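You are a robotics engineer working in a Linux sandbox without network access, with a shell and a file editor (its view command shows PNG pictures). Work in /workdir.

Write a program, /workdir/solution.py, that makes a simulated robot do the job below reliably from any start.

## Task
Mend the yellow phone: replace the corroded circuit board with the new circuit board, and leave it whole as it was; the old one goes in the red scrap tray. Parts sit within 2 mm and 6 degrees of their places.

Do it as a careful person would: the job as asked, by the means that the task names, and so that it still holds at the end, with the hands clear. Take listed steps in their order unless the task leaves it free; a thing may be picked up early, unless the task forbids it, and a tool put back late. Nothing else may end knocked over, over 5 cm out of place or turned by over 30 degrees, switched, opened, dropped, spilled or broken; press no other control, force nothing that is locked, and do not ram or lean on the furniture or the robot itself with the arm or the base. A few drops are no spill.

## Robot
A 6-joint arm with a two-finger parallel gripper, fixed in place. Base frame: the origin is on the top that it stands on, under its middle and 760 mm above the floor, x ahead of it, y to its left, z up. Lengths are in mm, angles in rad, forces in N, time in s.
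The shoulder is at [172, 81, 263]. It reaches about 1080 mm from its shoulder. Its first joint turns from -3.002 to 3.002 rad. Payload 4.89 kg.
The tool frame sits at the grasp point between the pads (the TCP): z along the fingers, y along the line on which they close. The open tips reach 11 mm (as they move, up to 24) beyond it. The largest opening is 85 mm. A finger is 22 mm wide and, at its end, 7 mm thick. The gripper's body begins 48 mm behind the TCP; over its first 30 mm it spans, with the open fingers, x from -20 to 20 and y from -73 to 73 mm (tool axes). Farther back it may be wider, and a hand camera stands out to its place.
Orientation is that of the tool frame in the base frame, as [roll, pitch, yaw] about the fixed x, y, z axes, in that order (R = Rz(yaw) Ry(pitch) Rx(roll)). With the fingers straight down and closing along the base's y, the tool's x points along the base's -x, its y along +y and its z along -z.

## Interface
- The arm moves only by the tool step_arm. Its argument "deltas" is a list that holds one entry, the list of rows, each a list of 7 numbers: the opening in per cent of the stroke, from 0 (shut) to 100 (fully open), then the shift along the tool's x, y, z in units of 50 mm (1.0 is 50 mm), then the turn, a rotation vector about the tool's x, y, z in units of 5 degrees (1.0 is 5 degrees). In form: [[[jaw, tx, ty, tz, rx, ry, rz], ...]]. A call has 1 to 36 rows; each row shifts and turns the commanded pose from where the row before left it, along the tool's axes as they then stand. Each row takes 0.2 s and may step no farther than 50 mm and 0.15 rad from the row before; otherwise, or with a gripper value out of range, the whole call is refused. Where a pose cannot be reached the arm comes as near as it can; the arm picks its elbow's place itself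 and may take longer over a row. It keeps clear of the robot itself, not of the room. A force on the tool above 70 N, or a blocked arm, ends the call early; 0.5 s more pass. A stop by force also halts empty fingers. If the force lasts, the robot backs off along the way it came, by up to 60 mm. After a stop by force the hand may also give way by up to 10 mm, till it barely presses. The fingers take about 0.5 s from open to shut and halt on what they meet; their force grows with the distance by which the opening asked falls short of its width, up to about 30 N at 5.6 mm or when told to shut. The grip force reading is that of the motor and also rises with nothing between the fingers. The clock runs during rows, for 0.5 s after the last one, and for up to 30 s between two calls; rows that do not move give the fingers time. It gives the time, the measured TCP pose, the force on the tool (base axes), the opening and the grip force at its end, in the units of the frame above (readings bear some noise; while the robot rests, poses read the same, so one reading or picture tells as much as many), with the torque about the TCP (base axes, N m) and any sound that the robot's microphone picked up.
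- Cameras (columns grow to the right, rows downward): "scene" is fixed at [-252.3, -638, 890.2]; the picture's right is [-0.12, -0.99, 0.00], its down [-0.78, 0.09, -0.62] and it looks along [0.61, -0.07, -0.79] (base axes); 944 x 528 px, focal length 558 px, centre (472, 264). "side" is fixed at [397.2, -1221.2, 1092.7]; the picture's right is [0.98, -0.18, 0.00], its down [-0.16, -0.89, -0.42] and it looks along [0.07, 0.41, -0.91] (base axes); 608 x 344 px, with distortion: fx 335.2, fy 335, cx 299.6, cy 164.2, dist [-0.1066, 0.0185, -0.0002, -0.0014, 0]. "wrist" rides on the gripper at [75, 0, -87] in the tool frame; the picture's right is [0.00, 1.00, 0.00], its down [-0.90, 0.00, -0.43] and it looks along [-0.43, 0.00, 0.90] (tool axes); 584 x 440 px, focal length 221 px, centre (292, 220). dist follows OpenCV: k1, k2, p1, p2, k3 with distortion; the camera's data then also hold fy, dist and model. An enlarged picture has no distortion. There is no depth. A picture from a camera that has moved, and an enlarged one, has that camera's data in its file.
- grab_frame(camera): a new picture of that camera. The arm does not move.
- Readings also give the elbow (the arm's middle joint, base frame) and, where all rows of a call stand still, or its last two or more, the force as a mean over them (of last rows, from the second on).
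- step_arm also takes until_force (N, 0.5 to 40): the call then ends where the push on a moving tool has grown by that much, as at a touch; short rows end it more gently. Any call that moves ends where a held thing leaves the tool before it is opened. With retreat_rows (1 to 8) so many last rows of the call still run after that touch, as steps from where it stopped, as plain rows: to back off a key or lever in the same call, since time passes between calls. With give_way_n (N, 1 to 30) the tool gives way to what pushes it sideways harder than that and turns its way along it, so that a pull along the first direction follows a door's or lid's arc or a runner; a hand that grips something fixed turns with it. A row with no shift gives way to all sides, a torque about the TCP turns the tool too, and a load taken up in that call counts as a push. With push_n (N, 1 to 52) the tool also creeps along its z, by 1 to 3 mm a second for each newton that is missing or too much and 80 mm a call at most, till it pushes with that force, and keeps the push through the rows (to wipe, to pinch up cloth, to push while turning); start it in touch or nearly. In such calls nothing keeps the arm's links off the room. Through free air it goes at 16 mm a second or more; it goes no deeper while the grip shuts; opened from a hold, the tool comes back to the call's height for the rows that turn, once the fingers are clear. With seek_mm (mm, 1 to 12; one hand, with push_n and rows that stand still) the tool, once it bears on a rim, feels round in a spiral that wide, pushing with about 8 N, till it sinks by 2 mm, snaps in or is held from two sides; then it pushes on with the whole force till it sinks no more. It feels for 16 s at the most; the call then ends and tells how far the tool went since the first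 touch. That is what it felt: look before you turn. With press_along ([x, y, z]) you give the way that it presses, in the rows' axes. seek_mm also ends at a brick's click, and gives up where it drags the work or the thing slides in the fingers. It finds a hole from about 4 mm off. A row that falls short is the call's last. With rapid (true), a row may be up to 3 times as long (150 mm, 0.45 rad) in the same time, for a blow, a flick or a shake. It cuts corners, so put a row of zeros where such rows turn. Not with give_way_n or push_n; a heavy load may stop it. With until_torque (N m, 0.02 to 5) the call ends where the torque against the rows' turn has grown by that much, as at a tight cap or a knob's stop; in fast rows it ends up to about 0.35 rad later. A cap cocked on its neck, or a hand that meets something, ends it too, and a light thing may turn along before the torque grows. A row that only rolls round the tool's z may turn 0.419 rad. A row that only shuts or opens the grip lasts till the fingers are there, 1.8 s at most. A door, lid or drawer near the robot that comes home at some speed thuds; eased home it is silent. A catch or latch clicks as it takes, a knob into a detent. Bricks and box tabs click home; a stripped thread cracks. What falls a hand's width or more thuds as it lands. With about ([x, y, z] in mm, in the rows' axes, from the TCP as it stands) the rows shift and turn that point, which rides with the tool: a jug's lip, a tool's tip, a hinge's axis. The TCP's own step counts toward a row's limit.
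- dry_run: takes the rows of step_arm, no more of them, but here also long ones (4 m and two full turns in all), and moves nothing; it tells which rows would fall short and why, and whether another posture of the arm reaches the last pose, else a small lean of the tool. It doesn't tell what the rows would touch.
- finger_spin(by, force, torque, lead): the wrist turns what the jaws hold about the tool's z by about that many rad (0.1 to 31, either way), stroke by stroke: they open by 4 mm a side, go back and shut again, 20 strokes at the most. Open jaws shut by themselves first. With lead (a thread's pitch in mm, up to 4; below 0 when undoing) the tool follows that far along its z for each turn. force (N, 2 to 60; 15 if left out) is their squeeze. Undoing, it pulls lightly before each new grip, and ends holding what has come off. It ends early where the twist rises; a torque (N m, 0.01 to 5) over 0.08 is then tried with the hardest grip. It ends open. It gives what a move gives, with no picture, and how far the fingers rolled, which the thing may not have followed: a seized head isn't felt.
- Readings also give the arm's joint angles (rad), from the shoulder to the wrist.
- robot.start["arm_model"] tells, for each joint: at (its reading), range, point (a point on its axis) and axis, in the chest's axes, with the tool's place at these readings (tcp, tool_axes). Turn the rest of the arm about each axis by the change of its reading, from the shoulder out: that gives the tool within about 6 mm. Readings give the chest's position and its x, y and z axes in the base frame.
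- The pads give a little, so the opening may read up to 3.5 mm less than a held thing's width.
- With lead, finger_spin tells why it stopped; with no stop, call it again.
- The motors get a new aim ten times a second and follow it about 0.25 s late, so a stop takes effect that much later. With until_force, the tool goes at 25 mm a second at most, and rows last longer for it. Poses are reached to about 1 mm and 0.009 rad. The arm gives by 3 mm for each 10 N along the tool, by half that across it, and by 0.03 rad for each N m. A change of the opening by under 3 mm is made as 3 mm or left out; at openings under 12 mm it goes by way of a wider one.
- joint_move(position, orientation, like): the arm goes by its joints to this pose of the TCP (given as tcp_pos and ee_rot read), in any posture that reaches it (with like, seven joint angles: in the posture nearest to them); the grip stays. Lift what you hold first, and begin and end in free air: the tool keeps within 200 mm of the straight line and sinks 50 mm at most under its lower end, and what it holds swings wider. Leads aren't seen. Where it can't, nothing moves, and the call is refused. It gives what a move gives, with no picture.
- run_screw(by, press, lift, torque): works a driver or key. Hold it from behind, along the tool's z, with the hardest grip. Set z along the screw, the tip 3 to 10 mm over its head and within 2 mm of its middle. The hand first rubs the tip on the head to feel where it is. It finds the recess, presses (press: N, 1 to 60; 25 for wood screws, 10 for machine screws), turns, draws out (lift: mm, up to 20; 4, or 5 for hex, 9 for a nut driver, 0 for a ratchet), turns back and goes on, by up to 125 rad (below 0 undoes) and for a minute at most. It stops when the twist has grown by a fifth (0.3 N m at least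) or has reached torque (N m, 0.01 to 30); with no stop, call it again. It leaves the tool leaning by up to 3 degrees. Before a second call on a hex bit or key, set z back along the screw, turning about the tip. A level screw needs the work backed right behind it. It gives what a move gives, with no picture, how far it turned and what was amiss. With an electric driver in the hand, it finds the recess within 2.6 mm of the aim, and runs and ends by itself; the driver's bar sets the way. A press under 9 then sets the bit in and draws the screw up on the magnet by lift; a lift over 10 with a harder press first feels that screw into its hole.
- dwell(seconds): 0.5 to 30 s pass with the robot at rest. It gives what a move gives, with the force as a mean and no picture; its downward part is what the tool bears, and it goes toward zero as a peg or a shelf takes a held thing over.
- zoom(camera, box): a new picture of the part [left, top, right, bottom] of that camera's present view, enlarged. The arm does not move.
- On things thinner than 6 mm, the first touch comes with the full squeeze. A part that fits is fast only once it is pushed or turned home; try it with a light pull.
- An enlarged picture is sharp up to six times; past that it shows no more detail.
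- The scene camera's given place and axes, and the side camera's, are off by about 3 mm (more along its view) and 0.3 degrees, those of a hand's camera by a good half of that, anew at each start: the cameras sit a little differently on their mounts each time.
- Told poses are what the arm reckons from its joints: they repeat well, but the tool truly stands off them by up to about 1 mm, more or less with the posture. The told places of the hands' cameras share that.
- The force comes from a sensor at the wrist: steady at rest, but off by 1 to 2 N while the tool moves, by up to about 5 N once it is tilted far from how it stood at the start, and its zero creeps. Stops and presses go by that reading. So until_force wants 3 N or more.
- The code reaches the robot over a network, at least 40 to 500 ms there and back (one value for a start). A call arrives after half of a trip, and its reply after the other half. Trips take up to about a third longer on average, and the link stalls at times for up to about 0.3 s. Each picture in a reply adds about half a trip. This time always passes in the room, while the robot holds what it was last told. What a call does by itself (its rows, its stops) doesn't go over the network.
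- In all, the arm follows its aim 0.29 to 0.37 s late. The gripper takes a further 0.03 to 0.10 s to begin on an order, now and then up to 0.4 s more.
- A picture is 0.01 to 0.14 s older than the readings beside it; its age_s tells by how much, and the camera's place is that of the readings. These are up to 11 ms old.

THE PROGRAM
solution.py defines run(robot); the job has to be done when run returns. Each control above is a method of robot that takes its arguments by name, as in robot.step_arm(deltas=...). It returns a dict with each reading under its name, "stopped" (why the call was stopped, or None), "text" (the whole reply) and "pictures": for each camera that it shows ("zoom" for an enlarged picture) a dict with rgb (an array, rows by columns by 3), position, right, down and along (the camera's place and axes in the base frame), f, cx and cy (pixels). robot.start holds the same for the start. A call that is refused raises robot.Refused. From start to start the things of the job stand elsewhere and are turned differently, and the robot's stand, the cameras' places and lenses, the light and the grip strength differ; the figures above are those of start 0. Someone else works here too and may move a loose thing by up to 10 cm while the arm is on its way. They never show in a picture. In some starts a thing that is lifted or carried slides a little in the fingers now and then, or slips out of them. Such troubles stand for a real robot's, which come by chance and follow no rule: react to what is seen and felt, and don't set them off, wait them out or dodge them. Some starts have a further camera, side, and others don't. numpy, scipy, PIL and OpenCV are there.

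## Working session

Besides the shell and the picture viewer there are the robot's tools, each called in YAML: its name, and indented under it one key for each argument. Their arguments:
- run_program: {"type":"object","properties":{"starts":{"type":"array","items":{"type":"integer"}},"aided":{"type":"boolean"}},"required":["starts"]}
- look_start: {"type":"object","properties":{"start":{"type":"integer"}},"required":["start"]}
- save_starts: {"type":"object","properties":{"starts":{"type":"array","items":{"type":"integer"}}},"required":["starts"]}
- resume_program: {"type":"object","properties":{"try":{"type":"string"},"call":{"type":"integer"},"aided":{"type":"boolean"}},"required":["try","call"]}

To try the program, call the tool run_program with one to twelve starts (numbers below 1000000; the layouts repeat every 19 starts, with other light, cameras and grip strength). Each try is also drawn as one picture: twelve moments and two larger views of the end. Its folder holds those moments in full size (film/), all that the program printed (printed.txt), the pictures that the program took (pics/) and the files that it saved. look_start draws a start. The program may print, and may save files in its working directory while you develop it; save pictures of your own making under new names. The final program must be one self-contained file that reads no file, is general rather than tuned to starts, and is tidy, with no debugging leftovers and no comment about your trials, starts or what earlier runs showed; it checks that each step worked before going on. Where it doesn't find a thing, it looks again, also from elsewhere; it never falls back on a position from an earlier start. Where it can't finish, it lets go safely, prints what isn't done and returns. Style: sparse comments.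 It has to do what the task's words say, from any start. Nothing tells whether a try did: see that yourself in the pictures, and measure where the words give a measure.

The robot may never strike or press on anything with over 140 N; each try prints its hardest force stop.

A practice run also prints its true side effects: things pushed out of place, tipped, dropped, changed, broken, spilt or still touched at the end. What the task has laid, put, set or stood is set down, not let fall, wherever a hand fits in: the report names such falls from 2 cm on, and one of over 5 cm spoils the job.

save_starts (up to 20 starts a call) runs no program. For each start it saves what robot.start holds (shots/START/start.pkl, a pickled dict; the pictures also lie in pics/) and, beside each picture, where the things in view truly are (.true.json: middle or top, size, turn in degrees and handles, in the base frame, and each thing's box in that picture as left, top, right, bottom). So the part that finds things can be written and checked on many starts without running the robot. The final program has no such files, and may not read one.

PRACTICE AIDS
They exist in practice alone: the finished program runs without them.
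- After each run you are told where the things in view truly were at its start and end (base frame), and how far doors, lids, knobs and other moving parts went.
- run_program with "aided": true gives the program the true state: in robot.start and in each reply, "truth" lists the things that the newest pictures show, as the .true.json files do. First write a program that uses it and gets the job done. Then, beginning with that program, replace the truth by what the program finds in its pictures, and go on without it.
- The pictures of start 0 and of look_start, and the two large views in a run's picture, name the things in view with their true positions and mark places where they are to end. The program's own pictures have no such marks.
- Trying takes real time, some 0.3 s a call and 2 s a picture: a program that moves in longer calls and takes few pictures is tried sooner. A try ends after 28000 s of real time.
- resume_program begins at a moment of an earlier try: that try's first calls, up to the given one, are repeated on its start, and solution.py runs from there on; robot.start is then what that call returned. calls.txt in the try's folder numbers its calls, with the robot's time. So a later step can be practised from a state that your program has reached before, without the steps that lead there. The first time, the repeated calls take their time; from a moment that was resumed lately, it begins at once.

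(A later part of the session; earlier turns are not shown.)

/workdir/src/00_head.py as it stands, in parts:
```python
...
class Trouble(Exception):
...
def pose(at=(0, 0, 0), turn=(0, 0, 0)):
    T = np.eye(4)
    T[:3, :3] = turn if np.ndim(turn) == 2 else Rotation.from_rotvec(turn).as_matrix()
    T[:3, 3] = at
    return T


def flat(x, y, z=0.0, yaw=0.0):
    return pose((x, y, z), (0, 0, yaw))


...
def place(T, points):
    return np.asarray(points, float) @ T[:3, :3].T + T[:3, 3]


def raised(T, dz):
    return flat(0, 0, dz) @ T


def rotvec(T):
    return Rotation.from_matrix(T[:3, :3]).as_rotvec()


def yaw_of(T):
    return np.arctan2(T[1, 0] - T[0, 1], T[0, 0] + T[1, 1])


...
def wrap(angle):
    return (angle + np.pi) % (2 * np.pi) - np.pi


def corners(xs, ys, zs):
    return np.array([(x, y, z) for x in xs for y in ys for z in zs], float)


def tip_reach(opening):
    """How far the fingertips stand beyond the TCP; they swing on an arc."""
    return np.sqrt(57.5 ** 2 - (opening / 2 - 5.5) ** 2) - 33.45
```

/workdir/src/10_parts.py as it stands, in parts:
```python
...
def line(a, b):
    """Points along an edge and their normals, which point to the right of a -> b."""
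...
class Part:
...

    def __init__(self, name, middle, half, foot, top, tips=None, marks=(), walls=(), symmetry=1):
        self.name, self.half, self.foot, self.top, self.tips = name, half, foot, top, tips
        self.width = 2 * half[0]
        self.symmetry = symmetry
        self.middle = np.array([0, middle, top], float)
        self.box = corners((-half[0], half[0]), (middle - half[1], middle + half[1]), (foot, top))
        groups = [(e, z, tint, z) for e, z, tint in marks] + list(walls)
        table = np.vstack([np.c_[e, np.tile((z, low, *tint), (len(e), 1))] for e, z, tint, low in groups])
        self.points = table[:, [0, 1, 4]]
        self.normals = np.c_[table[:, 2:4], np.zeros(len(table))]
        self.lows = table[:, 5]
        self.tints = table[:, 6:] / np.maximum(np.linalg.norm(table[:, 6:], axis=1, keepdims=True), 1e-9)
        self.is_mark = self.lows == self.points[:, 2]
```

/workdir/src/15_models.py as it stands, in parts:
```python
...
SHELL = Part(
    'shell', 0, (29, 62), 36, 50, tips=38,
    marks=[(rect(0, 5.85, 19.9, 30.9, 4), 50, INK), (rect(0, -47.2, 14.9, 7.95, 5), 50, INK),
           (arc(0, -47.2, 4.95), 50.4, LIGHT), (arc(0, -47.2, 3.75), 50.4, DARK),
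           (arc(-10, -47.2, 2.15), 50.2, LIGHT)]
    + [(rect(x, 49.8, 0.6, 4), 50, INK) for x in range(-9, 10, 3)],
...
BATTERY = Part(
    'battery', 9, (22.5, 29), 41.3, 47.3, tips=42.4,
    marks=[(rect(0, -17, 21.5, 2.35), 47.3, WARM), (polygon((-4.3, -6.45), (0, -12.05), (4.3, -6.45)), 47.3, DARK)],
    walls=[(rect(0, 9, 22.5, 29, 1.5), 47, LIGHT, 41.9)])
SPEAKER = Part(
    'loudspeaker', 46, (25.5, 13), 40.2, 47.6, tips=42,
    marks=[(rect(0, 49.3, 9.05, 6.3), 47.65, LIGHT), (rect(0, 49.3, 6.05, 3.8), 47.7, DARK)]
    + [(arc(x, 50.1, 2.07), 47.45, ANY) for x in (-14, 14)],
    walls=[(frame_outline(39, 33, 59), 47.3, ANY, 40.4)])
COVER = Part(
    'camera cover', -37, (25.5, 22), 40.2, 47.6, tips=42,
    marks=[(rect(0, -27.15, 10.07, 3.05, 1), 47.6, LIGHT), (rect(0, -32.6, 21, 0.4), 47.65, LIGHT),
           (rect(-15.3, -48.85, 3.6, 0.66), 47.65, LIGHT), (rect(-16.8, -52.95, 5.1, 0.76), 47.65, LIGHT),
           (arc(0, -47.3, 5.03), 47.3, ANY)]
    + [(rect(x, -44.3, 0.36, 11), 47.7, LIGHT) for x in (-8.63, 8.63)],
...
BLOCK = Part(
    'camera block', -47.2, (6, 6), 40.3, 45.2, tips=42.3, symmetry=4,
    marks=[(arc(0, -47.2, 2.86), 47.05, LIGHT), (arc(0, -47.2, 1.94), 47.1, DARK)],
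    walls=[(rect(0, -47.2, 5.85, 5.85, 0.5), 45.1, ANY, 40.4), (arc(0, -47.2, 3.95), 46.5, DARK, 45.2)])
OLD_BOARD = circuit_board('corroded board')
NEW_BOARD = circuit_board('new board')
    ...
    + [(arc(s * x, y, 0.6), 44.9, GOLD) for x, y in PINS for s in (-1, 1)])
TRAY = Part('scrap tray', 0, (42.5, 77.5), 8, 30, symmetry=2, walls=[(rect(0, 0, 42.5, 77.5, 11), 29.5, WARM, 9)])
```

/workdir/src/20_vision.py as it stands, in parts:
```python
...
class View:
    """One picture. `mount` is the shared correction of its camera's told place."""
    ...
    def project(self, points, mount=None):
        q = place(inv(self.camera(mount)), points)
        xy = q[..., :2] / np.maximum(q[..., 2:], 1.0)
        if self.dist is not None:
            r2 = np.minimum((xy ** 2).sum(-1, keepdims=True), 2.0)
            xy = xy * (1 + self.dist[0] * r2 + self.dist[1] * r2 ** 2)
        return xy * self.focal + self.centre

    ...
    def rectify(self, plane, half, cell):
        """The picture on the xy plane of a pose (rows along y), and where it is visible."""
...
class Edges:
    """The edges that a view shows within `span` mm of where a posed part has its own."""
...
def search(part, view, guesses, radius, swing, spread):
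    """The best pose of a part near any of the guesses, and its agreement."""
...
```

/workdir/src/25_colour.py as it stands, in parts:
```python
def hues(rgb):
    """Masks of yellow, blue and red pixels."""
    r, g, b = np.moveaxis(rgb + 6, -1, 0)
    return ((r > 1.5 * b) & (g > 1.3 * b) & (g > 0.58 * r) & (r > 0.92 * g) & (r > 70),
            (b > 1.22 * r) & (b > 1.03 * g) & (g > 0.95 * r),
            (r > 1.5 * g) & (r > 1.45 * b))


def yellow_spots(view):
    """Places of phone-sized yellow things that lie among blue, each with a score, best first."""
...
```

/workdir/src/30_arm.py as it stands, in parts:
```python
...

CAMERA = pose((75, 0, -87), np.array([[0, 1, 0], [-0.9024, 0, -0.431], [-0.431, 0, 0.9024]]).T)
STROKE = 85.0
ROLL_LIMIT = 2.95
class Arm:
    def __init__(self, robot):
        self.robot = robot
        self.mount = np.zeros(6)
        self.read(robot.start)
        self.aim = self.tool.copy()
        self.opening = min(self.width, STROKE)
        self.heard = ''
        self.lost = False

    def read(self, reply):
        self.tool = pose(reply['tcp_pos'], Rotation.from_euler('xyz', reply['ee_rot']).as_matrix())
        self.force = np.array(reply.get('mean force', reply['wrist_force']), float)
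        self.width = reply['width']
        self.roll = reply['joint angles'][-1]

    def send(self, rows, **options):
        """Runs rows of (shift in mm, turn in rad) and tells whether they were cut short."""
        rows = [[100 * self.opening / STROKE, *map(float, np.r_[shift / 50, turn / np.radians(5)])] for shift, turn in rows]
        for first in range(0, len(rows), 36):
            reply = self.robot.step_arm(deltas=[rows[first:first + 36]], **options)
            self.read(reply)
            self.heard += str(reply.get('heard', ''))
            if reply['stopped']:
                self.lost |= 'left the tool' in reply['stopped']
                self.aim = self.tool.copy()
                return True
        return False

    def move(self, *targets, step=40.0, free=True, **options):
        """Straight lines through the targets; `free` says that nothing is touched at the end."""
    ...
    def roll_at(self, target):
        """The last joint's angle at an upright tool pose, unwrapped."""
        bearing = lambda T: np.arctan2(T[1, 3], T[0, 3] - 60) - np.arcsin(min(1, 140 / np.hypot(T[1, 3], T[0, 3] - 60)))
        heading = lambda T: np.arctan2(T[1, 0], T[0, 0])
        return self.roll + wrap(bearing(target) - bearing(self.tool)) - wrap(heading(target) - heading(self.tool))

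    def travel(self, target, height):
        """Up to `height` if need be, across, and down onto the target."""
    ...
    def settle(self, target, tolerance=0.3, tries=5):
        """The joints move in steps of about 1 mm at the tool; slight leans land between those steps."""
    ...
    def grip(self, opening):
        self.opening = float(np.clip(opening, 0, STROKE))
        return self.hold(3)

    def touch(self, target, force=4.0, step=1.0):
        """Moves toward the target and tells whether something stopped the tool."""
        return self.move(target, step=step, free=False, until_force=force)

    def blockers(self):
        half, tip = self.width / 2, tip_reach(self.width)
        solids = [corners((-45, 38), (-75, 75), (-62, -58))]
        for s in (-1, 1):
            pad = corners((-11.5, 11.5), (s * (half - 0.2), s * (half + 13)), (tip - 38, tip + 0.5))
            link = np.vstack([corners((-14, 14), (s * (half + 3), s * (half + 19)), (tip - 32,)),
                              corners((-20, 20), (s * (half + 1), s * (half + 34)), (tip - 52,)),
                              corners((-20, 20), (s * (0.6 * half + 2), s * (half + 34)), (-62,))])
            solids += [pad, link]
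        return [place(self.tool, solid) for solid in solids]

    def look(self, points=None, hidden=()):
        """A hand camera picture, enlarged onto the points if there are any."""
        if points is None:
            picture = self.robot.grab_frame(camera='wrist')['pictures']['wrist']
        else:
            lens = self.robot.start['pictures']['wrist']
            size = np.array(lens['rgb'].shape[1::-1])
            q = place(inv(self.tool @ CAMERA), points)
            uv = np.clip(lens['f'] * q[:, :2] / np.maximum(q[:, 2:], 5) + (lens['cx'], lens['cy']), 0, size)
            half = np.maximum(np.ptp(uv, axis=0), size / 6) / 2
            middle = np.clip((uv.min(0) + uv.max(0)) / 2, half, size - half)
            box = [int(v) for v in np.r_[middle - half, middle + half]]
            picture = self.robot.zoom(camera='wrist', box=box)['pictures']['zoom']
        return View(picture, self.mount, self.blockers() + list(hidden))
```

View /tmp/m.png

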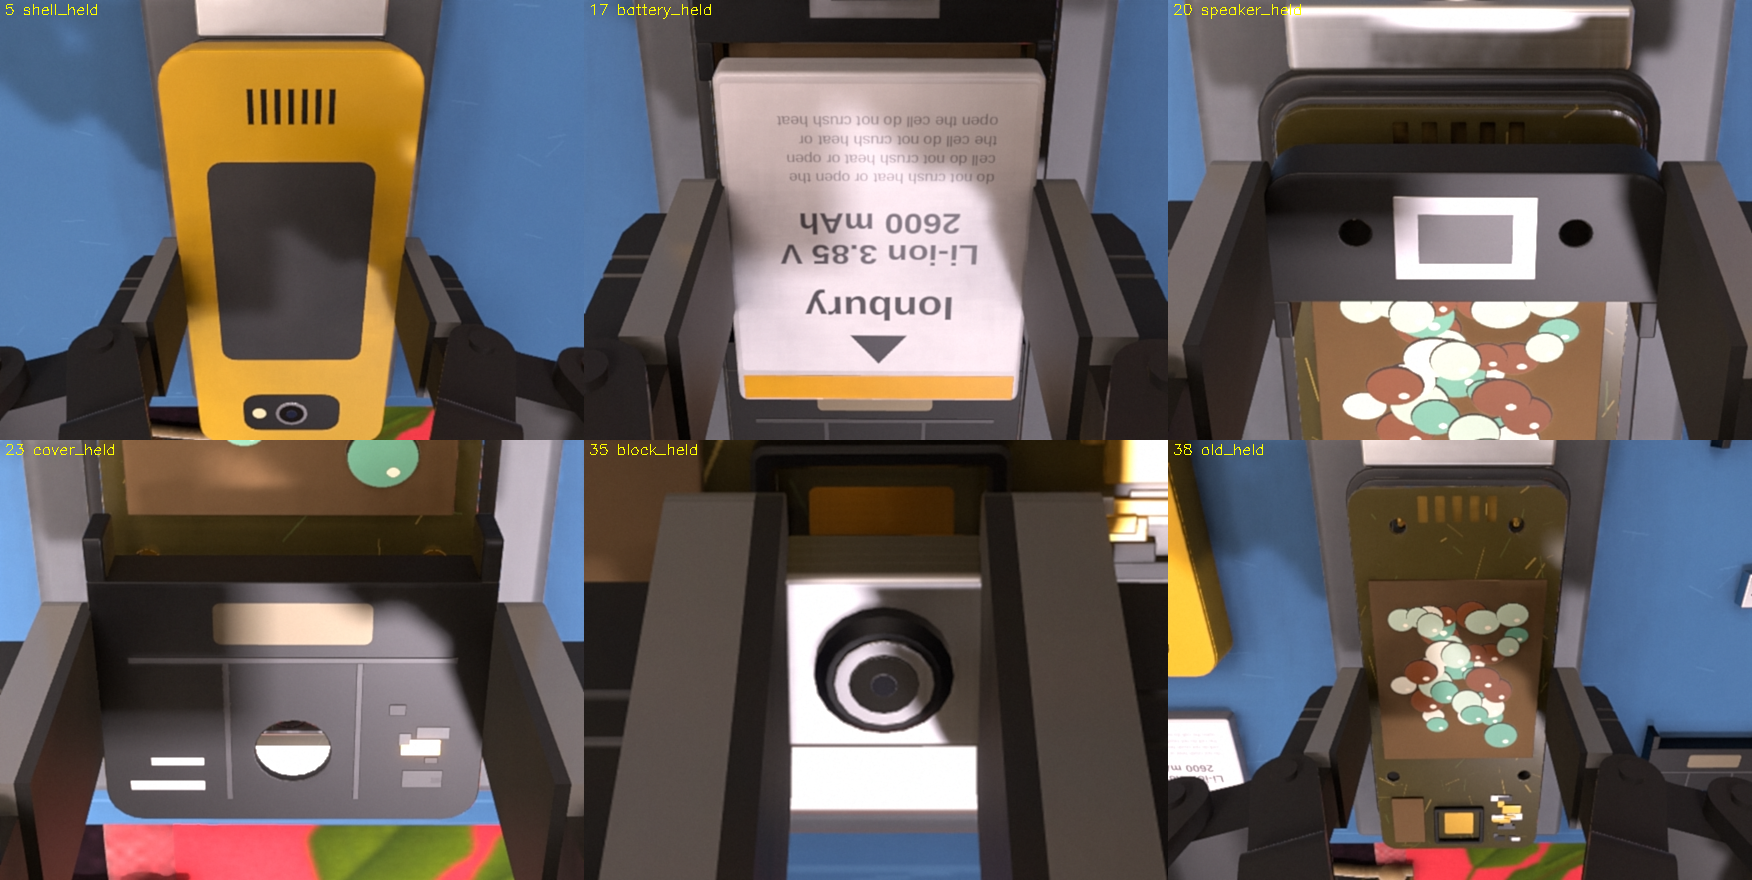

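```bash
cd /workdir; cat > dev/lib.py <<'E'
import glob,pickle,sys,time
src=''.join(open(f).read() for f in sorted(glob.glob('/workdir/src/*.py')))
exec(compile(src,'src','exec'))
np.set_printoptions(precision=2,suppress=True,linewidth=170)
def desc(T,part=None,ref=np.eye(4)):
    D=inv(ref)@T
    p=D[:3,3] if part is None else place(D,part.middle)
    return f"{np.round(p,2)} rot {np.round(np.degrees(rotvec(D)),1)}"
def overlay(view,items):
    im=view.rgb.astype(np.uint8)[:,:,::-1].copy()
    im[view.clear==0]//=2
    for part,T,col in items:
        if T is None: continue
        e=Edges(view,part,T,.9)
        uv=view.project(place(T,e.points))
        good=e.found&(np.abs(e.offset)<2.2*e.sigma+.1)
        for p,g in zip(uv,good): cv2.circle(im,tuple(int(round(v*8)) for v in p),8,col if g else (0,0,255),-1,cv2.LINE_AA,3)
    return im
def montage(ims,cols,out='/tmp/m.png'):
    H=max(i.shape[0] for i in ims); W=max(i.shape[1] for i in ims)
    M=np.zeros((H*((len(ims)+cols-1)//cols),W*cols,3),np.uint8)
    for k,i in enumerate(ims): M[(k//cols)*H:(k//cols)*H+i.shape[0],(k%cols)*W:(k%cols)*W+i.shape[1]]=i
    cv2.imwrite(out,M)
E
cat > /tmp/t1.py <<'E'
exec(open('/workdir/dev/lib.py').read())
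L=pickle.load(open('/workdir/runs/006_start1/log.pkl','rb'))
pic=lambda i: list(L[i][1]['pictures'].values())[0]
mount=np.zeros(6)
V=[View(pic(i),mount) for i in (0,1,2)]
t=time.time();T,q=search(SHELL,V[0],[flat(640,-5,0,1)],45,np.pi,(3,3,3,.01,.01,.1));print(desc(T),q,time.time()-t)
T,q=fit(SHELL,V,flat(*T[:2,3],0,yaw_of(T)),(5,5,1,.002,.002,.05),spans=(4,2.5,1.2,.7,.5),calibrate=True);print(desc(T),q,mount*[1,1,1,1e3,1e3,1e3],np.load('/tmp/d.npy'))
P=T
for i,part,g in((48,SPEAKER,flat(730,10,-32.2)),(51,BLOCK,flat(730,47,-32.3)),(54,COVER,flat(730,-43,-32.2)),(57,BATTERY,flat(520,-89,-33.3)),(60,NEW_BOARD,flat(425,-20,-23.6)),(69,OLD_BOARD,flat(800,-20,-26.6)),(69,BLOCK,flat(730,47,-32.3)),(39,COVER,flat(730,-43,-32.2)),(39,BLOCK,flat(730,47,-32.3)),(39,BATTERY,flat(520,-89,-33.3)),(39,CHASSIS,P),(39,OLD_BOARD,P),(24,BLOCK,P),(6,BLOCK,P),(24,COVER,P),(24,BATTERY,P),(24,SPEAKER,P)):
    v=View(pic(i),mount)
    for rad,sw in((8,.25),(110,np.pi)):
        t=time.time();T,q=search(part,v,[g],rad,sw,(3,3,.4,.005,.005,.1));print(i,part.name,rad,None if T is None else desc(T,part),round(q,2),round(time.time()-t,2))
v=View(pic(69),mount)
im,_,xs,ys=v.rectify(flat(795,-20,30),(70,100),.25)
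im=im.astype(np.uint8)[::-1,:,::-1].copy()
for k in range(-100,101,10):
    cv2.line(im,(0,400-4*k),(12,400-4*k),(0,255,0));cv2.line(im,(280+4*k,0),(280+4*k,12),(0,255,0))
cv2.imwrite('/tmp/m.png',im)
for s in range(19):
    st=pickle.load(open(f'/workdir/shots/{s}/start.pkl','rb'));w=st['pictures']['wrist']
    tool=pose(st['tcp_pos'],Rotation.from_euler('xyz',st['ee_rot']).as_matrix())
    print(s,st['tcp_pos'],round(st['joint angles'][-1],2),desc(View(w).told,None,tool),round(w['f'],1),w['rgb'].shape,w.get('dist'))
E
python /tmp/t1.py
```

```text
[629.56 -21.69  -3.35] rot [-0.3 -0.1 -0. ] 1.0 0.5663456916809082
[629.28 -20.63  -0.54] rot [-0.1  0.1 -0.1] 0.9898089171974521 [ 0.09  0.52 -3.05  0.67 -2.01  0.43] [-0.03  0.75 -3.32  0.   -0.    0.  ]
48 loudspeaker 8 [729.78  56.63  15.25] rot [ 0.1  0.  -0.1] 0.98 0.04
48 loudspeaker 110 [729.78  56.63  15.25] rot [ 0.1  0.  -0.1] 0.98 0.48
51 camera block 8 [730.36  -0.7   12.87] rot [ 0.   0.  -0.2] 1.0 0.04
51 camera block 110 [730.36  -0.7   12.87] rot [ 0.   0.  -0.2] 1.0 0.54
54 camera cover 8 [728.94 -80.64  15.09] rot [-0.2 -0.  -0.1] 1.0 0.04
54 camera cover 110 [728.94 -80.64  15.09] rot [-0.2 -0.  -0.1] 1.0 0.47
57 battery 8 [519.99 -80.7   13.95] rot [-0.   0.  -0.1] 0.97 0.06
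57 battery 110 [519.99 -80.7   13.95] rot [-0.   0.  -0.1] 0.97 0.35
60 new board 8 [424.31 -20.53  16.24] rot [ 0.  -0.  -0.1] 0.99 0.06
60 new board 110 [424.31 -20.53  16.24] rot [ 0.  -0.  -0.1] 0.99 0.74
69 corroded board 8 [793.17 -29.89  16.67] rot [0.2 1.2 1.1] 0.8 0.17
69 corroded board 110 [793.16 -29.89  16.77] rot [0.3 1.3 1.1] 0.83 0.91
69 camera block 8 [730.45  -0.53  12.86] rot [-0.  -0.  -0.3] 0.96 0.02
69 camera block 110 [730.45  -0.53  12.86] rot [-0.  -0.  -0.3] 0.96 0.39
39 camera cover 8 [729.4  -81.12  15.12] rot [-0.   0.1 -0.1] 0.98 0.04
39 camera cover 110 [729.4  -81.12  15.12] rot [-0.   0.1 -0.1] 0.98 0.36
39 camera block 8 [730.18  -0.86  12.84] rot [-0.  -0.   0.2] 0.96 0.03
39 camera block 110 [730.18  -0.86  12.84] rot [-0.  -0.   0.2] 0.96 0.4
39 battery 8 [519.63 -80.93  13.95] rot [-0.2 -0.1 -0.1] 0.84 0.11
39 battery 110 [519.63 -80.93  13.95] rot [-0.2 -0.1 -0.1] 0.84 0.4
39 chassis 8 [629.18 -20.16  38.5 ] rot [-0.4 -0.  -0.1] 0.87 0.05
39 chassis 110 [629.18 -20.16  38.5 ] rot [-0.4 -0.  -0.1] 0.87 0.98
39 corroded board 8 [631.97 -19.63  40.81] rot [-0.4  0.2 -0.4] 0.33 0.16
39 corroded board 110 [631.97 -19.63  40.81] rot [-0.4  0.2 -0.4] 0.33 0.86
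24 camera block 8 [629.01 -67.92  44.65] rot [-0.1  0.1 -0.1] 1.0 0.03
24 camera block 110 [629.01 -67.92  44.65] rot [-0.1  0.1 -0.1] 1.0 0.35
6 camera block 8 [629.16 -67.89  44.77] rot [-0.2  0.1 -2.3] 0.81 0.08
6 camera block 110 [629.15 -67.9   44.76] rot [-0.1  0.1 -0.9] 0.81 0.44
24 camera cover 8 [628.5  -50.65  47.39] rot [-0.3  0.1  0.3] 0.38 0.1
24 camera cover 110 [627.81 -70.78  47.11] rot [  0.1   0.3 179.3] 0.43 0.43
24 battery 8 [627.58  -8.95  47.1 ] rot [-0.2  0.  -0.1] 0.37 0.1
24 battery 110 [623.29 -61.91  46.62] rot [ -0.    0.  -90.1] 0.4 0.41
24 loudspeaker 8 [628.71  25.36  46.8 ] rot [-0.1  0.1 -2.4] 0.41 0.1
24 loudspeaker 110 [628.15 -62.51  46.65] rot [  0.    0.2 179.6] 0.5 0.61
0 [488.2, -364.9, 359.2] -0.95 [ 74.9   -0.39 -87.9 ] rot [-20.  -20.   88.4] 220.9 (440, 584, 3) None
1 [437.4, 435.2, 288.0] 0.62 [ 75.1  -0.2 -87.9] rot [-19.9 -20.1  88.5] 220.9 (440, 584, 3) None
2 [78.3, -446.7, 311.4] -1.83 [ 75.2   0.4 -88.1] rot [-20.  -20.   88.5] 220.9 (440, 584, 3) None
3 [477.8, -50.8, 253.3] -0.44 [ 74.9   -0.33 -88.  ] rot [-20.1 -20.   88.3] 220.9 (440, 584, 3) None
4 [496.0, -69.2, 335.2] -0.47 [ 75.    -0.12 -87.6 ] rot [-20.1 -20.1  88.4] 220.9 (440, 584, 3) None
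5 [445.7, -87.1, 256.7] -0.57 [ 75.6    0.51 -88.1 ] rot [-19.9 -20.2  88.4] 220.9 (440, 584, 3) None
6 [500.7, 217.3, 272.0] 0.18 [ 75.42   0.11 -88.15] rot [-19.8 -19.9  88.3] 220.9 (440, 584, 3) None
7 [324.6, -330.6, 336.2] -1.22 [ 75.16  -0.2  -87.97] rot [-20.  -19.9  88.3] 220.9 (440, 584, 3) None
8 [406.6, 367.6, 345.1] 0.55 [ 75.    -0.01 -88.  ] rot [-20.  -20.   88.5] 220.9 (440, 584, 3) None
9 [443.4, -373.3, 291.6] -1.02 [ 74.9   0.3 -87.7] rot [-19.8 -20.1  88.4] 220.9 (440, 584, 3) None
10 [533.1, -318.6, 260.4] -0.83 [ 75.3   -0.29 -88.1 ] rot [-20.1 -20.   88.4] 220.9 (440, 584, 3) None
11 [570.7, 202.7, 337.4] 0.13 [ 75.1    0.01 -87.9 ] rot [-20.  -20.   88.4] 220.9 (440, 584, 3) None
12 [392.8, 323.3, 266.4] 0.48 [ 75.08   0.44 -88.05] rot [-20.  -20.   88.4] 220.9 (440, 584, 3) None
13 [511.1, -159.0, 301.5] -0.62 [ 74.7    0.12 -87.8 ] rot [-20.  -19.9  88.4] 220.9 (440, 584, 3) None
14 [390.1, 353.0, 335.6] 0.54 [ 74.6    0.27 -88.2 ] rot [-19.9 -20.1  88.4] 220.9 (440, 584, 3) None
15 [459.9, 86.8, 326.6] -0.12 [ 74.9   -0.41 -88.2 ] rot [-20.  -20.   88.4] 220.9 (440, 584, 3) None
16 [583.2, 118.2, 343.2] -0.03 [ 75.48   0.33 -87.75] rot [-20.  -20.1  88.4] 220.9 (440, 584, 3) None
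17 [151.6, -475.6, 290.4] -1.66 [ 75.1   -0.37 -88.1 ] rot [-20.1 -20.   88.4] 220.9 (440, 584, 3) None
18 [525.4, -234.6, 339.0] -0.73 [ 75.2   0.1 -88. ] rot [-20.  -20.1  88.4] 220.9 (440, 584, 3) None
```

```bash
cd /workdir; cat > /tmp/t2.py <<'E'
exec(open('/workdir/dev/lib.py').read())
L=pickle.load(open('/workdir/runs/006_start1/log.pkl','rb'))
pic=lambda i: list(L[i][1]['pictures'].values())[0]
for i,p,r in ((0,[629.6, -70.0, 80.1],[-3.14, -0.002, 1.571]),(1,[639.3, -19.9, 80.0],[-3.14, -0.002, 3.142]),(2,[629.5, 29.8, 80.1],[3.14, -0.003, -1.567]),(3,[629.5, -19.8, 57.3],[3.141, 0.002, 1.569]),(5,[629.5, -19.9, 65.1],[3.141, 0.002, 1.569]),(6,[629.1, -70.4, 79.6],[-3.14, -0.002, 1.569]),(17,[630.2, -11.1, 72.1],[-3.138, -0.002, 1.571]),(20,[630.3, 27.1, 70.9],[-3.141, -0.002, 1.571]),(35,[630.1, -66.8, 74.1],[3.142, 0.0, 1.571])):
    tool=pose(p,Rotation.from_euler('xyz',r).as_matrix())
    D=inv(tool)@View(pic(i)).told
    print(i,D[:3,3],np.round(D[:3,2],4),{k:v for k,v in pic(i).items() if k in('position','right','age_s')})
E
python /tmp/t2.py
```

```text
0 [ 75.08  -0.22 -87.75] [-0.43  0.    0.9 ] {'position': array([629.5,   4.9, 168. ]), 'right': array([ 1.,  0., -0.]), 'age_s': 0.052}
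1 [ 75.28  -0.01 -87.65] [-0.43 -0.    0.9 ] {'position': array([564.2, -19.8, 167.8]), 'right': array([ 0.,  1., -0.]), 'age_s': 0.053}
2 [ 75.16   0.42 -87.97] [-0.43 -0.    0.9 ] {'position': array([629.5, -45.1, 168.3]), 'right': array([-1., -0.,  0.]), 'age_s': 0.04}
3 [ 74.72   0.02 -87.85] [-0.43 -0.    0.9 ] {'position': array([629.6,  55.1, 145. ]), 'right': array([ 1., -0.,  0.]), 'age_s': 0.033}
5 [ 74.92   0.02 -87.75] [-0.43 -0.    0.9 ] {'position': array([629.6,  55.2, 152.7]), 'right': array([ 1., -0.,  0.]), 'age_s': 0.023}
6 [ 75.38  -0.68 -87.95] [-0.43  0.    0.9 ] {'position': array([628.7,   4.8, 167.7]), 'right': array([ 1., -0.,  0.]), 'age_s': 0.047}
17 [ 74.98  -0.1  -88.15] [-0.43  0.    0.9 ] {'position': array([630.4,  63.7, 160.4]), 'right': array([ 1.,  0., -0.]), 'age_s': 0.032}
20 [ 75.18  -0.14 -88.05] [-0.43  0.    0.9 ] {'position': array([630.2, 102.1, 159.1]), 'right': array([1., 0., 0.]), 'age_s': 0.048}
35 [ 75.1   -0.22 -88.  ] [-0.43  0.    0.9 ] {'position': array([629.9,   8.3, 162.1]), 'right': array([ 1., -0.,  0.]), 'age_s': 0.031}
```

View /tmp/m.png

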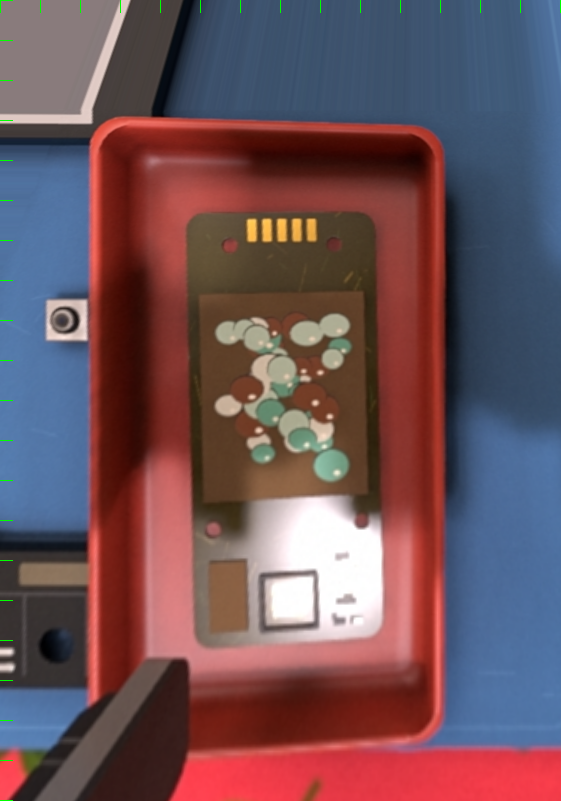

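```bash
cd /workdir; python - <<'E'
import re
s=open('src/30_arm.py').read()
s=s.replace("""CAMERA = pose((75, 0, -87), np.array([[0, 1, 0], [-0.9024, 0, -0.431], [-0.431, 0, 0.9024]]).T)
""","")
s=s.replace("""        self.aim = self.tool.copy()
        self.opening = min""","""        self.aim = self.tool.copy()
        self.lens_places = [inv(self.tool) @ View(robot.start['pictures']['wrist']).told]
        self.opening = min""")
s=s.replace("""            q = place(inv(self.tool @ CAMERA), points)""","""            q = place(inv(self.tool @ self.lens()), points)""")
s=s.replace("""        return View(picture, self.mount, self.blockers() + list(hidden))
""","""        view = View(picture, self.mount, self.blockers() + list(hidden))
        self.lens_places.append(inv(self.tool) @ view.told)
        view.tool = view.told @ inv(self.lens())
        return view
""")
s=s.replace("""    def look(self, points""","""    def lens(self):
        mean = np.mean(self.lens_places, axis=0)
        return pose(mean[:3, 3], Rotation.from_matrix(mean[:3, :3]).as_matrix())

    def look(self, points""")
s=s.replace("""            self.heard += str(reply.get('heard', ''))
""","""            self.heard += str(reply.get('heard', ''))
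            trace(reply, options)  #dev
""")
s=s.replace("""    def blockers(self):""","""    def bear(self, depth):
        \"\"\"Leans on what is touched; the tool's reading then gives its true height.\"\"\"
        self.move(raised(self.aim, -depth), step=1.0, free=False)

    def blockers(self):""")
open('src/30_arm.py','w').write(s)
s=open('src/10_parts.py').read()
s=s.replace("tips=None, marks=(), walls=(), symmetry=1):","tips=None, snaps=False, marks=(), walls=(), symmetry=1):")
s=s.replace("        self.symmetry = symmetry\n","        self.snaps, self.symmetry = snaps, symmetry\n")
s=s.replace("""        self.is_mark = self.lows == self.points[:, 2]
""","""        self.is_mark = self.lows == self.points[:, 2]

    def around(self, T, margin):
        return place(T, self.box + np.sign(self.box - self.middle) * (margin, margin, 0))
""")
open('src/10_parts.py','w').write(s)
s=open('src/15_models.py').read()
s=s.replace("36, 50, tips=38,","36, 50, tips=38, snaps=True,").replace("47.6, tips=42,","47.6, tips=42, snaps=True,").replace("tips=42.3","tips=42.5").replace("77.5, 11)","77.5, 8)")
open('src/15_models.py','w').write(s)
E
cat > src/40_job.py <<'E'
# ---------------------------------------------------------------- the job

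MAT, TRAY_FLOOR = 8.0, 12.0
CLEAR = 51.5
UPRIGHT = np.array([[0, 1, 0], [1, 0, 0], [0, 0, -1.0]])
SEEN = 0.62
LYING = (3, 3, 0.4, 0.005, 0.005, 0.1)
FREE = (3, 3, 3, 0.06, 0.06, 0.1)


class Slip(Exception):
    pass


def level(T):
    return flat(*T[:3, 3], yaw_of(T))


class Job:
    def __init__(self, robot):
        self.robot, self.arm = robot, Arm(robot)
        self.phone = None
        self.where = {}
        self.held = self.hold = None

    def height(self, z):
        return self.phone[2, 3] + z

    def go(self, target, opening=None):
        """Travels with the fingertips and what they hold above everything on the mat."""
        drop = tip_reach(min(self.arm.width, self.arm.opening, STROKE if opening is None else opening))
        if self.held:
            drop = max(drop, place(self.hold, self.held.box)[:, 2].max())
        safe = self.height(CLEAR) + drop
        if self.arm.aim[2, 3] < safe - 1:
            self.arm.move(raised(self.arm.aim, safe - self.arm.aim[2, 3]), free=False)
        if opening is not None:
            self.arm.opening = opening
        stopped = self.arm.travel(raised(target, max(0, safe - target[2, 3])), safe)
        self.check_grip()
        if stopped:
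            raise Trouble('the arm met something on its way')

    def check_grip(self):
        if self.held and (self.arm.lost or self.arm.width < self.held.width - 3.5):
            raise Slip

    # finding things

    def find_phone(self):
        arm = self.arm
        pictures = self.robot.start['pictures']
        spots = sorted((spot for picture in pictures.values() for spot in yellow_spots(View(picture))), key=lambda s: -s[0])
        for _, spot in spots[:4]:
            arm.travel(pose(spot + (0, 0, 130) - 45 * arm.aim[:3, 0], arm.aim[:3, :3]), arm.aim[2, 3])
            view = arm.look(spot + corners((-110, 110), (-110, 110), (50,)))
            T, quality = search(SHELL, view, [flat(*spot)], 50, np.pi, (3, 3, 3, 0.003, 0.003, 0.1))
            note('phone', view, SHELL, T, quality)  #dev
            if quality > SEEN:
                self.phone = level(T)
                return
        raise Trouble('the yellow phone was not found')

    def calibrate(self):
        """Fixes the hand camera's mount and the phone's pose from three sides and a touch."""
        arm, views = self.arm, []
        way = np.sign(arm.roll_at(self.phone @ pose(turn=UPRIGHT)))
        for yaw, back in ((way * np.pi, 48), (way * np.pi / 2, 62), (0, 48)):
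            self.go(self.phone @ flat(0, 0, 0, yaw) @ pose((0, -back, 82), UPRIGHT))
            views.append(arm.look(SHELL.around(self.phone, 12)))
        T, quality = fit(SHELL, views, self.phone, (5, 5, 3, 0.002, 0.002, 0.05), (5, 3, 1.5, 0.8, 0.5), calibrate=True)
        note('calib', views[-1], SHELL, T, quality, arm.mount)  #dev
        self.phone = level(T)
        self.go(self.phone @ pose((0, 5, 57 + tip_reach(30)), UPRIGHT), opening=30)
        if not arm.touch(raised(arm.aim, -14)):
            raise Trouble('the phone was not felt where it was seen')
        arm.bear(1.0)
        T = self.phone.copy()
        T[2, 3] = arm.tool[2, 3] - tip_reach(arm.width) - SHELL.top
        arm.move(raised(arm.aim, 8), free=False)
        T, quality = fit(SHELL, views, T, (2, 2, 0.05, 0.001, 0.001, 0.02), (1.5, 0.8, 0.5), calibrate=True)
        note('calib', views[-1], SHELL, T, quality, arm.mount)  #dev
        if quality < SEEN:
            raise Trouble('the phone could not be measured')
        self.phone = level(T)
        set_ref(self.phone)  #dev
        for part in (SHELL, BATTERY, SPEAKER, COVER, BLOCK, OLD_BOARD):
            self.where[part] = self.phone

    def survey(self):
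        """Finds the new board, the tray and the free parts of the mat from above."""
        self.go(self.phone @ pose((0, -65, 250), UPRIGHT), opening=STROKE)
        self.free = np.zeros((161, 321), bool)
        best = {NEW_BOARD: (None, 0), TRAY: (None, 0)}
        for side in (-1, 1):
            middle = self.phone @ flat(side * 160, 0)
            view = self.arm.look(place(middle, corners((-170, 170), (-140, 140), (MAT,))))
            image, seen, self.xs, self.ys = view.rectify(raised(self.phone, MAT), (320, 160), 2.0)
            self.free |= hues(image)[1] & seen
            for part, foot in ((NEW_BOARD, 15), (TRAY, MAT)):
                found = search(part, view, [raised(middle, foot - part.foot)], 130, np.pi, LYING)
                note('survey', view, part, *found)  #dev
                best[part] = max(best[part], found, key=lambda result: result[1])
        for part, (T, quality) in best.items():
            if quality < SEEN:
                raise Trouble(f'the {part.name} was not found')
            self.where[part] = T
        self.free = cv2.morphologyEx(self.free.astype(np.uint8), cv2.MORPH_CLOSE, np.ones((4, 4), np.uint8)) > 0

    def hand_for(self, part, T):
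        grips = [T @ pose((0, part.middle[1], part.tips + tip_reach(part.width)), UPRIGHT) @ flat(0, 0, 0, yaw)
                 for yaw in (0, np.pi)]
        return grips[int(abs(wrap(self.arm.roll_at(grips[0]))) > ROLL_LIMIT)]

    def locate(self, part):
        T = self.where[part]
        self.go(self.hand_for(part, level(T)), opening=part.width + 9)
        view = self.arm.look(part.around(T, 12))
        T, quality = search(part, view, [T], 10, 0.3, LYING)
        note('locate', view, part, T, quality)  #dev
        if quality < SEEN:
            raise Trouble(f'the {part.name} was not found')
        self.where[part] = T
        return T

    # handling things

    def in_hand(self, part):
        self.check_grip()
        view = self.arm.look(part.around(self.arm.tool @ self.hold, 8))
        spread = (0.15, 3, 0.3 if part is BLOCK else 1.0, 0.01 if part is BLOCK else 0.05, 0.004, 0.01)
        T, quality = search(part, view, [view.tool @ self.hold], 8, 0.0, spread)
        note('in hand', view, part, T, quality, ref=view.tool @ self.hold)  #dev
        if quality > 0.5:
            self.hold = inv(view.tool) @ T

    def pick(self, part):
        arm = self.arm
        for attempt in range(4):
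            T = self.locate(part)
            hand = self.hand_for(part, level(T))
            if arm.touch(raised(hand, 1.0), force=6, step=4):
                continue
            arm.move(hand)
            arm.settle(hand, 0.4)
            arm.lost = False
            arm.grip(part.width - 8)
            if abs(arm.width - part.width) < 3:
                self.held, self.hold = part, inv(arm.tool) @ T
                arm.move(raised(arm.aim, 8), step=1.5, free=False)
                self.check_grip()
                return
            arm.grip(part.width + 9)
        raise Trouble(f'the {part.name} could not be gripped')

    def release(self, extra=7):
        part = self.held
        self.where[part] = self.arm.tool @ self.hold
        self.held = None
        self.arm.grip(part.width + extra)

    def set_down(self, part, T):
        """Lowers the part onto a flat surface; it is let go only if it lands at T's height."""
        arm = self.arm
        target = T @ inv(self.hold)
        if not arm.touch(raised(target, 3), force=5, step=5):
            arm.touch(raised(target, -4))
        self.check_grip()
        gap = arm.tool[2, 3] - target[2, 3]
        say('set down', part.name, gap)  #dev
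        if gap > 2.5:
            return False
        self.release(5)
        return True

    def footprint(self, points):
        mask = np.zeros(self.free.shape, np.uint8)
        cells = (place(inv(self.phone), points)[:, :2] - (self.xs[0], self.ys[0])) / 2
        return cv2.fillConvexPoly(mask, cv2.convexHull(cells.round().astype(np.int32)), 1) > 0

    def free_spot(self, part, avoid):
        reach = lambda p: corners((-p.half[0] - 19, p.half[0] + 19), (p.middle[1] - 14, p.middle[1] + 14), (0,))
        bodies, fingers = ~self.free, np.zeros(self.free.shape, bool)
        for other, T in list(self.where.items()) + avoid:
            bodies = bodies | self.footprint(other.around(T, 1))
            if other.tips:
                fingers |= self.footprint(place(T, reach(other)))
        window = lambda mask, hx, hy: cv2.boxFilter(mask.astype(np.float32), -1, (int(hx) | 1, int(hy) | 1), normalize=False)
        clash = window(bodies | fingers, part.half[0] + 6, part.half[1] + 6) + window(bodies, part.half[0] + 19, 14)
        x, y = np.meshgrid(self.xs, self.ys)
        tray = place(inv(self.phone), self.where[TRAY][:3, 3])
        cost = 20 * clash + np.abs(x) - 0.3 * np.abs(y) + 200 * (x * tray[0] + y * tray[1] > 0)
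        row, col = np.unravel_index(cost.argmin(), cost.shape)
        say('spot', part.name, self.xs[col], self.ys[row], clash[row, col])  #dev
        return self.phone @ flat(self.xs[col], self.ys[row] - part.middle[1], MAT - part.foot)

    def park(self, part):
        avoid = []
        for attempt in range(4):
            T = self.free_spot(part, avoid)
            self.go(T @ inv(self.hold))
            self.in_hand(part)
            if self.set_down(part, T):
                return
            avoid.append((part, T))
        raise Trouble(f'there is no room for the {part.name}')

    def scrap(self, part):
        for attempt in range(6):
            tray = self.where[TRAY]
            self.go(raised(level(tray), 70 - part.foot) @ inv(self.hold))
            view = self.arm.look(TRAY.around(tray, 100), [part.around(self.arm.tool @ self.hold, 2)])
            found, quality = search(TRAY, view, [tray], 110, 0.8, LYING)
            note('tray', view, TRAY, found, quality)  #dev
            if quality < SEEN:
                continue
            self.where[TRAY] = found
            if np.linalg.norm(found[:2, 3] - tray[:2, 3]) > 15:
                continue
            T = raised(level(found), TRAY_FLOOR + 1.4 - part.foot)
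            self.go(T @ inv(self.hold))
            if self.set_down(part, T):
                return
        raise Trouble('the corroded board could not be laid in the tray')

    def install(self, part):
        arm = self.arm
        seat = self.phone
        if part is BLOCK:
            seat = level(self.where[NEW_BOARD])
            seat[2, 3] = self.phone[2, 3]
        self.go(seat @ inv(self.hold))
        if part is NEW_BOARD:
            pass
        for dx, dy in ((0, 0), (0, 0), (0, 0.7), (0, -0.7), (0.7, 0), (-0.7, 0)):
            self.in_hand(part)
            target = seat @ flat(dx, dy) @ inv(self.hold)
            above = raised(target, 12 if part is SHELL else 7.5)
            arm.move(above)
            arm.settle(above)
            arm.touch(raised(target, -4))
            self.check_grip()
            say('touch', part.name, (inv(seat) @ arm.tool @ self.hold)[:3, 3], arm.force, arm.heard)  #dev
            arm.heard = ''
            arm.bear(1.0)
            gap = arm.tool[2, 3] - target[2, 3]
            say('bear', part.name, (inv(seat) @ arm.tool @ self.hold)[:3, 3], arm.force, arm.heard)  #dev
            if part.snaps and gap < 4:
                arm.touch(raised(arm.aim, -12), force=20)
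                gap = arm.tool[2, 3] - target[2, 3]
                say('push', part.name, (inv(seat) @ arm.tool @ self.hold)[:3, 3], arm.force, arm.heard)  #dev
            if gap < 1.0:
                arm.move(raised(arm.tool, 0), free=False)
                self.release()
                self.go(arm.aim)
                view = arm.look(part.around(seat, 8))
                T, quality = fit(part, [view], seat, LYING if part is BLOCK else FREE)
                note('placed', view, part, T, quality)  #dev
                self.where[part] = T
                return
            arm.move(above)
        raise Trouble(f'the {part.name} would not go in')

    def transfer(self, part, put):
        self.pick(part)
        put(part)

    def work(self):
        self.find_phone()
        self.calibrate()
        self.survey()
        for part in (SHELL, BATTERY, SPEAKER, COVER, BLOCK):
            self.transfer(part, self.park)
        self.transfer(OLD_BOARD, self.scrap)
        for part in (NEW_BOARD, BLOCK, COVER, SPEAKER, BATTERY, SHELL):
            self.transfer(part, self.install)


def run(robot):
    job = Job(robot)
    try:
        job.work()
    except (Trouble, Slip, robot.Refused) as trouble:
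        print('Not done:', repr(trouble))
        note('end', job.arm.look(), None, None, 0)  #dev
    finally:  #dev
        dump()  #dev
    job.arm.move(raised(job.arm.aim, 80))
E
cat > dev/devlog.py <<'E'


import pickle
np.set_printoptions(precision=2, suppress=True, linewidth=170)
LOG, TRACE, REF, NOW = [], [], [np.eye(4)], [0, 0]


def set_ref(T):
    REF[0] = T


def say(*a):
    text = ' '.join(f'{v:.2f}' if isinstance(v, (float, np.floating)) else str(v) for v in a)
    print(f'{NOW[0]:.0f}', text)
    TRACE.append('## ' + text)


def trace(r, options):
    NOW[0] = r['t']
    p = place(inv(REF[0]), r['tcp_pos'])
    TRACE.append(f"{r['t']} {p} {r['ee_rot']} F{r['wrist_force']} M{r['wrist_torque']} w{r['width']} g{r['gripper_force']} {options or ''} {(r['stopped'] or '')[:60]} {r.get('heard', '')}")
    if r['stopped'] and 'as was asked' not in r['stopped']: say('STOP', r['stopped'][:150])
    if 'thud' in str(r.get('heard', '')): say('HEARD', r['heard'])


def note(tag, view, part, T, q, extra='', ref=None):
    text = ''
    if T is not None:
        D = inv(REF[0] if ref is None else ref) @ T
        text = f"{place(D, part.middle) - (part.middle if ref is not None or tag == 'placed' else 0)} r{np.round(np.degrees(rotvec(D)), 1)}"
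    say(f'[{len(LOG)}]', tag, part and part.name, text, float(q), extra)
    LOG.append(dict(tag=tag, rgb=view.rgb.astype(np.uint8), clear=np.packbits(view.clear), told=view.told, focal=view.focal, centre=view.centre, dist=view.dist,
                    mount=view.mount.copy(), tool=getattr(view, 'tool', None), part=part and part.name, T=T, q=q, phone=REF[0]))


def dump():
    pickle.dump(LOG, open('log.pkl', 'wb'))
    open('trace.txt', 'w').write('\n'.join(TRACE))
E
cat > dev/build.py <<'E'
import glob,sys,re
src=''.join(open(f).read() for f in sorted(glob.glob('/workdir/src/*.py')))
if 'final' in sys.argv:
    src=''.join(l for l in src.splitlines(True) if not l.rstrip().endswith('#dev')).rstrip()+'\n'
else:
    src+=open('/workdir/dev/devlog.py').read()
for f in sys.argv[1:]:
    if f.endswith('.py'): src+='\n\n'+open(f).read()
compile(src,'solution','exec')
open('/workdir/solution.py','w').write(src)
print(len(src.splitlines()),'lines')
E
cat >> dev/lib.py <<'E'
PARTS={p.name:p for p in globals().values() if isinstance(p,Part)}
def load(run):
    d=glob.glob(f'/workdir/runs/{run}*')[0]
    L=pickle.load(open(d+'/log.pkl','rb'))
    for e in L:
        v=View.__new__(View); v.rgb=e['rgb'].astype(np.float32)
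        v.clear=np.unpackbits(e['clear'])[:v.rgb.shape[0]*v.rgb.shape[1]].reshape(v.rgb.shape[:2])
        for k in('told','focal','centre','dist','mount','tool'): setattr(v,k,e[k])
        e['view']=v; e['part']=PARTS.get(e['part'])
    return L
E
cat > dev/show.py <<'E'
exec(open('/workdir/dev/lib.py').read())
L=load(sys.argv[1]); ims=[]
for i in map(int,sys.argv[3:]):
    e=L[i]; im=overlay(e['view'],[(e['part'],e['T'],(0,255,0))])
    cv2.putText(im,f"{i} {e['tag']} {e['q']:.2f}",(4,14),0,.5,(0,255,255),1); ims.append(im)
montage(ims,int(sys.argv[2]))
E
for f in src/*.py; do python - "$f" <<'E'
import sys
f=sys.argv[1]; s=open(f).read().rstrip()+'\n\n\n'; open(f,'w').write(s)
E
done; python dev/build.py
```

```text
870 lines
```

run_program:
  starts: [1]

```text
start 1: the program ran to its end; ended at 73 s after 39 calls; force stops 0; side effects: none; picture: runs/007_start1/film.png
truly, at the start (base frame, mm): new circuit board middle [425.0, -20.0, 17.0], turned 180.0 degrees; phone shell middle [630.0, -20.0, 43.0], turned 180.0 degrees; red scrap tray top [830.0, -20.0, 12.0], turned 180.0 degrees
truly, at the end (base frame, mm): new circuit board middle [425.0, -20.0, 17.0], turned 180.0 degrees; camera block middle [630.0, -67.0, 43.0], turned 180.0 degrees; battery pack middle [571.0, -68.0, 19.0], turned -180.0 degrees; camera cover middle [630.0, -57.0, 44.0], turned 180.0 degrees; loudspeaker middle [630.0, 26.0, 44.0], turned 180.0 degrees; phone shell middle [540.0, 35.0, 15.0], turned 180.0 degrees; corroded circuit board middle [630.0, -20.0, 40.0], turned 180.0 degrees; red scrap tray top [830.0, -20.0, 12.0], turned 180.0 degrees; phone holder middle [630.0, -20.0, 26.0], turned 180.0 degrees; blue repair mat middle [630.0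, -10.0, 8.0], turned 180.0 degrees; screw dish middle [325.0, -165.0, 7.0], turned 180.0 degrees; scrap tray middle [830.0, -20.0, 19.0], turned 180.0 degrees; wallet flap middle [595.0, -389.0, 13.0], turned to 0.0 degrees (shut 178.0, open 0.0); bit wallet middle [698.0, -395.0, 18.0], turned 177.0 degrees; temperature dial middle [222.0, -263.0, 30.0], turned to 0.0 degrees (shut 0.0, open 120.0); opening strip middle [869.0, -330.0, 12.0], turned -175.0 degrees
truly, parts that move: wallet flap turns from 178 (shut) to 0 (open) degrees: 0 at the start, 0 to 0 on the way, 0 at the end; tweezer leg turns from 0 (shut) to 3 (open) degrees: -0 at the start, -0 to -0 on the way, -0 at the end; temperature dial turns from 0 (shut) to 120 (open) degrees: 0 at the start, 0 to 0 on the way, 0 at the end
5 [0] phone shell [630.19 -20.4   46.68] r[-0.  -0.1 -0. ] 1.00 
18 [1] calib shell [629.25 -20.75  47.18] r[ 0.2 -0.   0. ] 0.98 [-0.3  -1.41 -1.03 -0.01  0.   -0.  ]
26 [2] calib shell [629.24 -20.73  49.78] r[ 0.1 -0.   0.1] 0.98 [-0.2  -0.31 -3.38 -0.01  0.   -0.  ]
28 [3] survey new board [-205.41   -1.67   15.8 ] r[-0.1 -0.3 -0.2] 0.97 
28 [4] survey scrap tray [-176.63  -21.71   29.99] r[ 0.  -0.   1.6] 0.22 
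28 [5] survey new board [204.78  95.93  16.69] r[  0.1   0.1 -86.6] 0.26 
28 [6] survey scrap tray [201.92  -1.67  30.22] r[-0.1  0.1  0.2] 0.64 
36 [7] locate shell [ 0.13  0.34 50.46] r[-0.6  0.   0. ] 1.00 
45 spot shell -90.00 56.00 0.00
48 [8] in hand shell [-0.16  0.32 -0.  ] r[0.1 0.  0. ] 1.00 
54 set down shell 1.46
59 [9] locate battery [ 0.41  8.21 47.37] r[-0.   0.  -0.1] 1.00 
67 spot battery -82.00 -72.00 0.00
70 STOP stopped in row 4: the held thing left the tool; the commanded pose is now the measured one
Not done: Slip()
70 [10] end None  0.00
```

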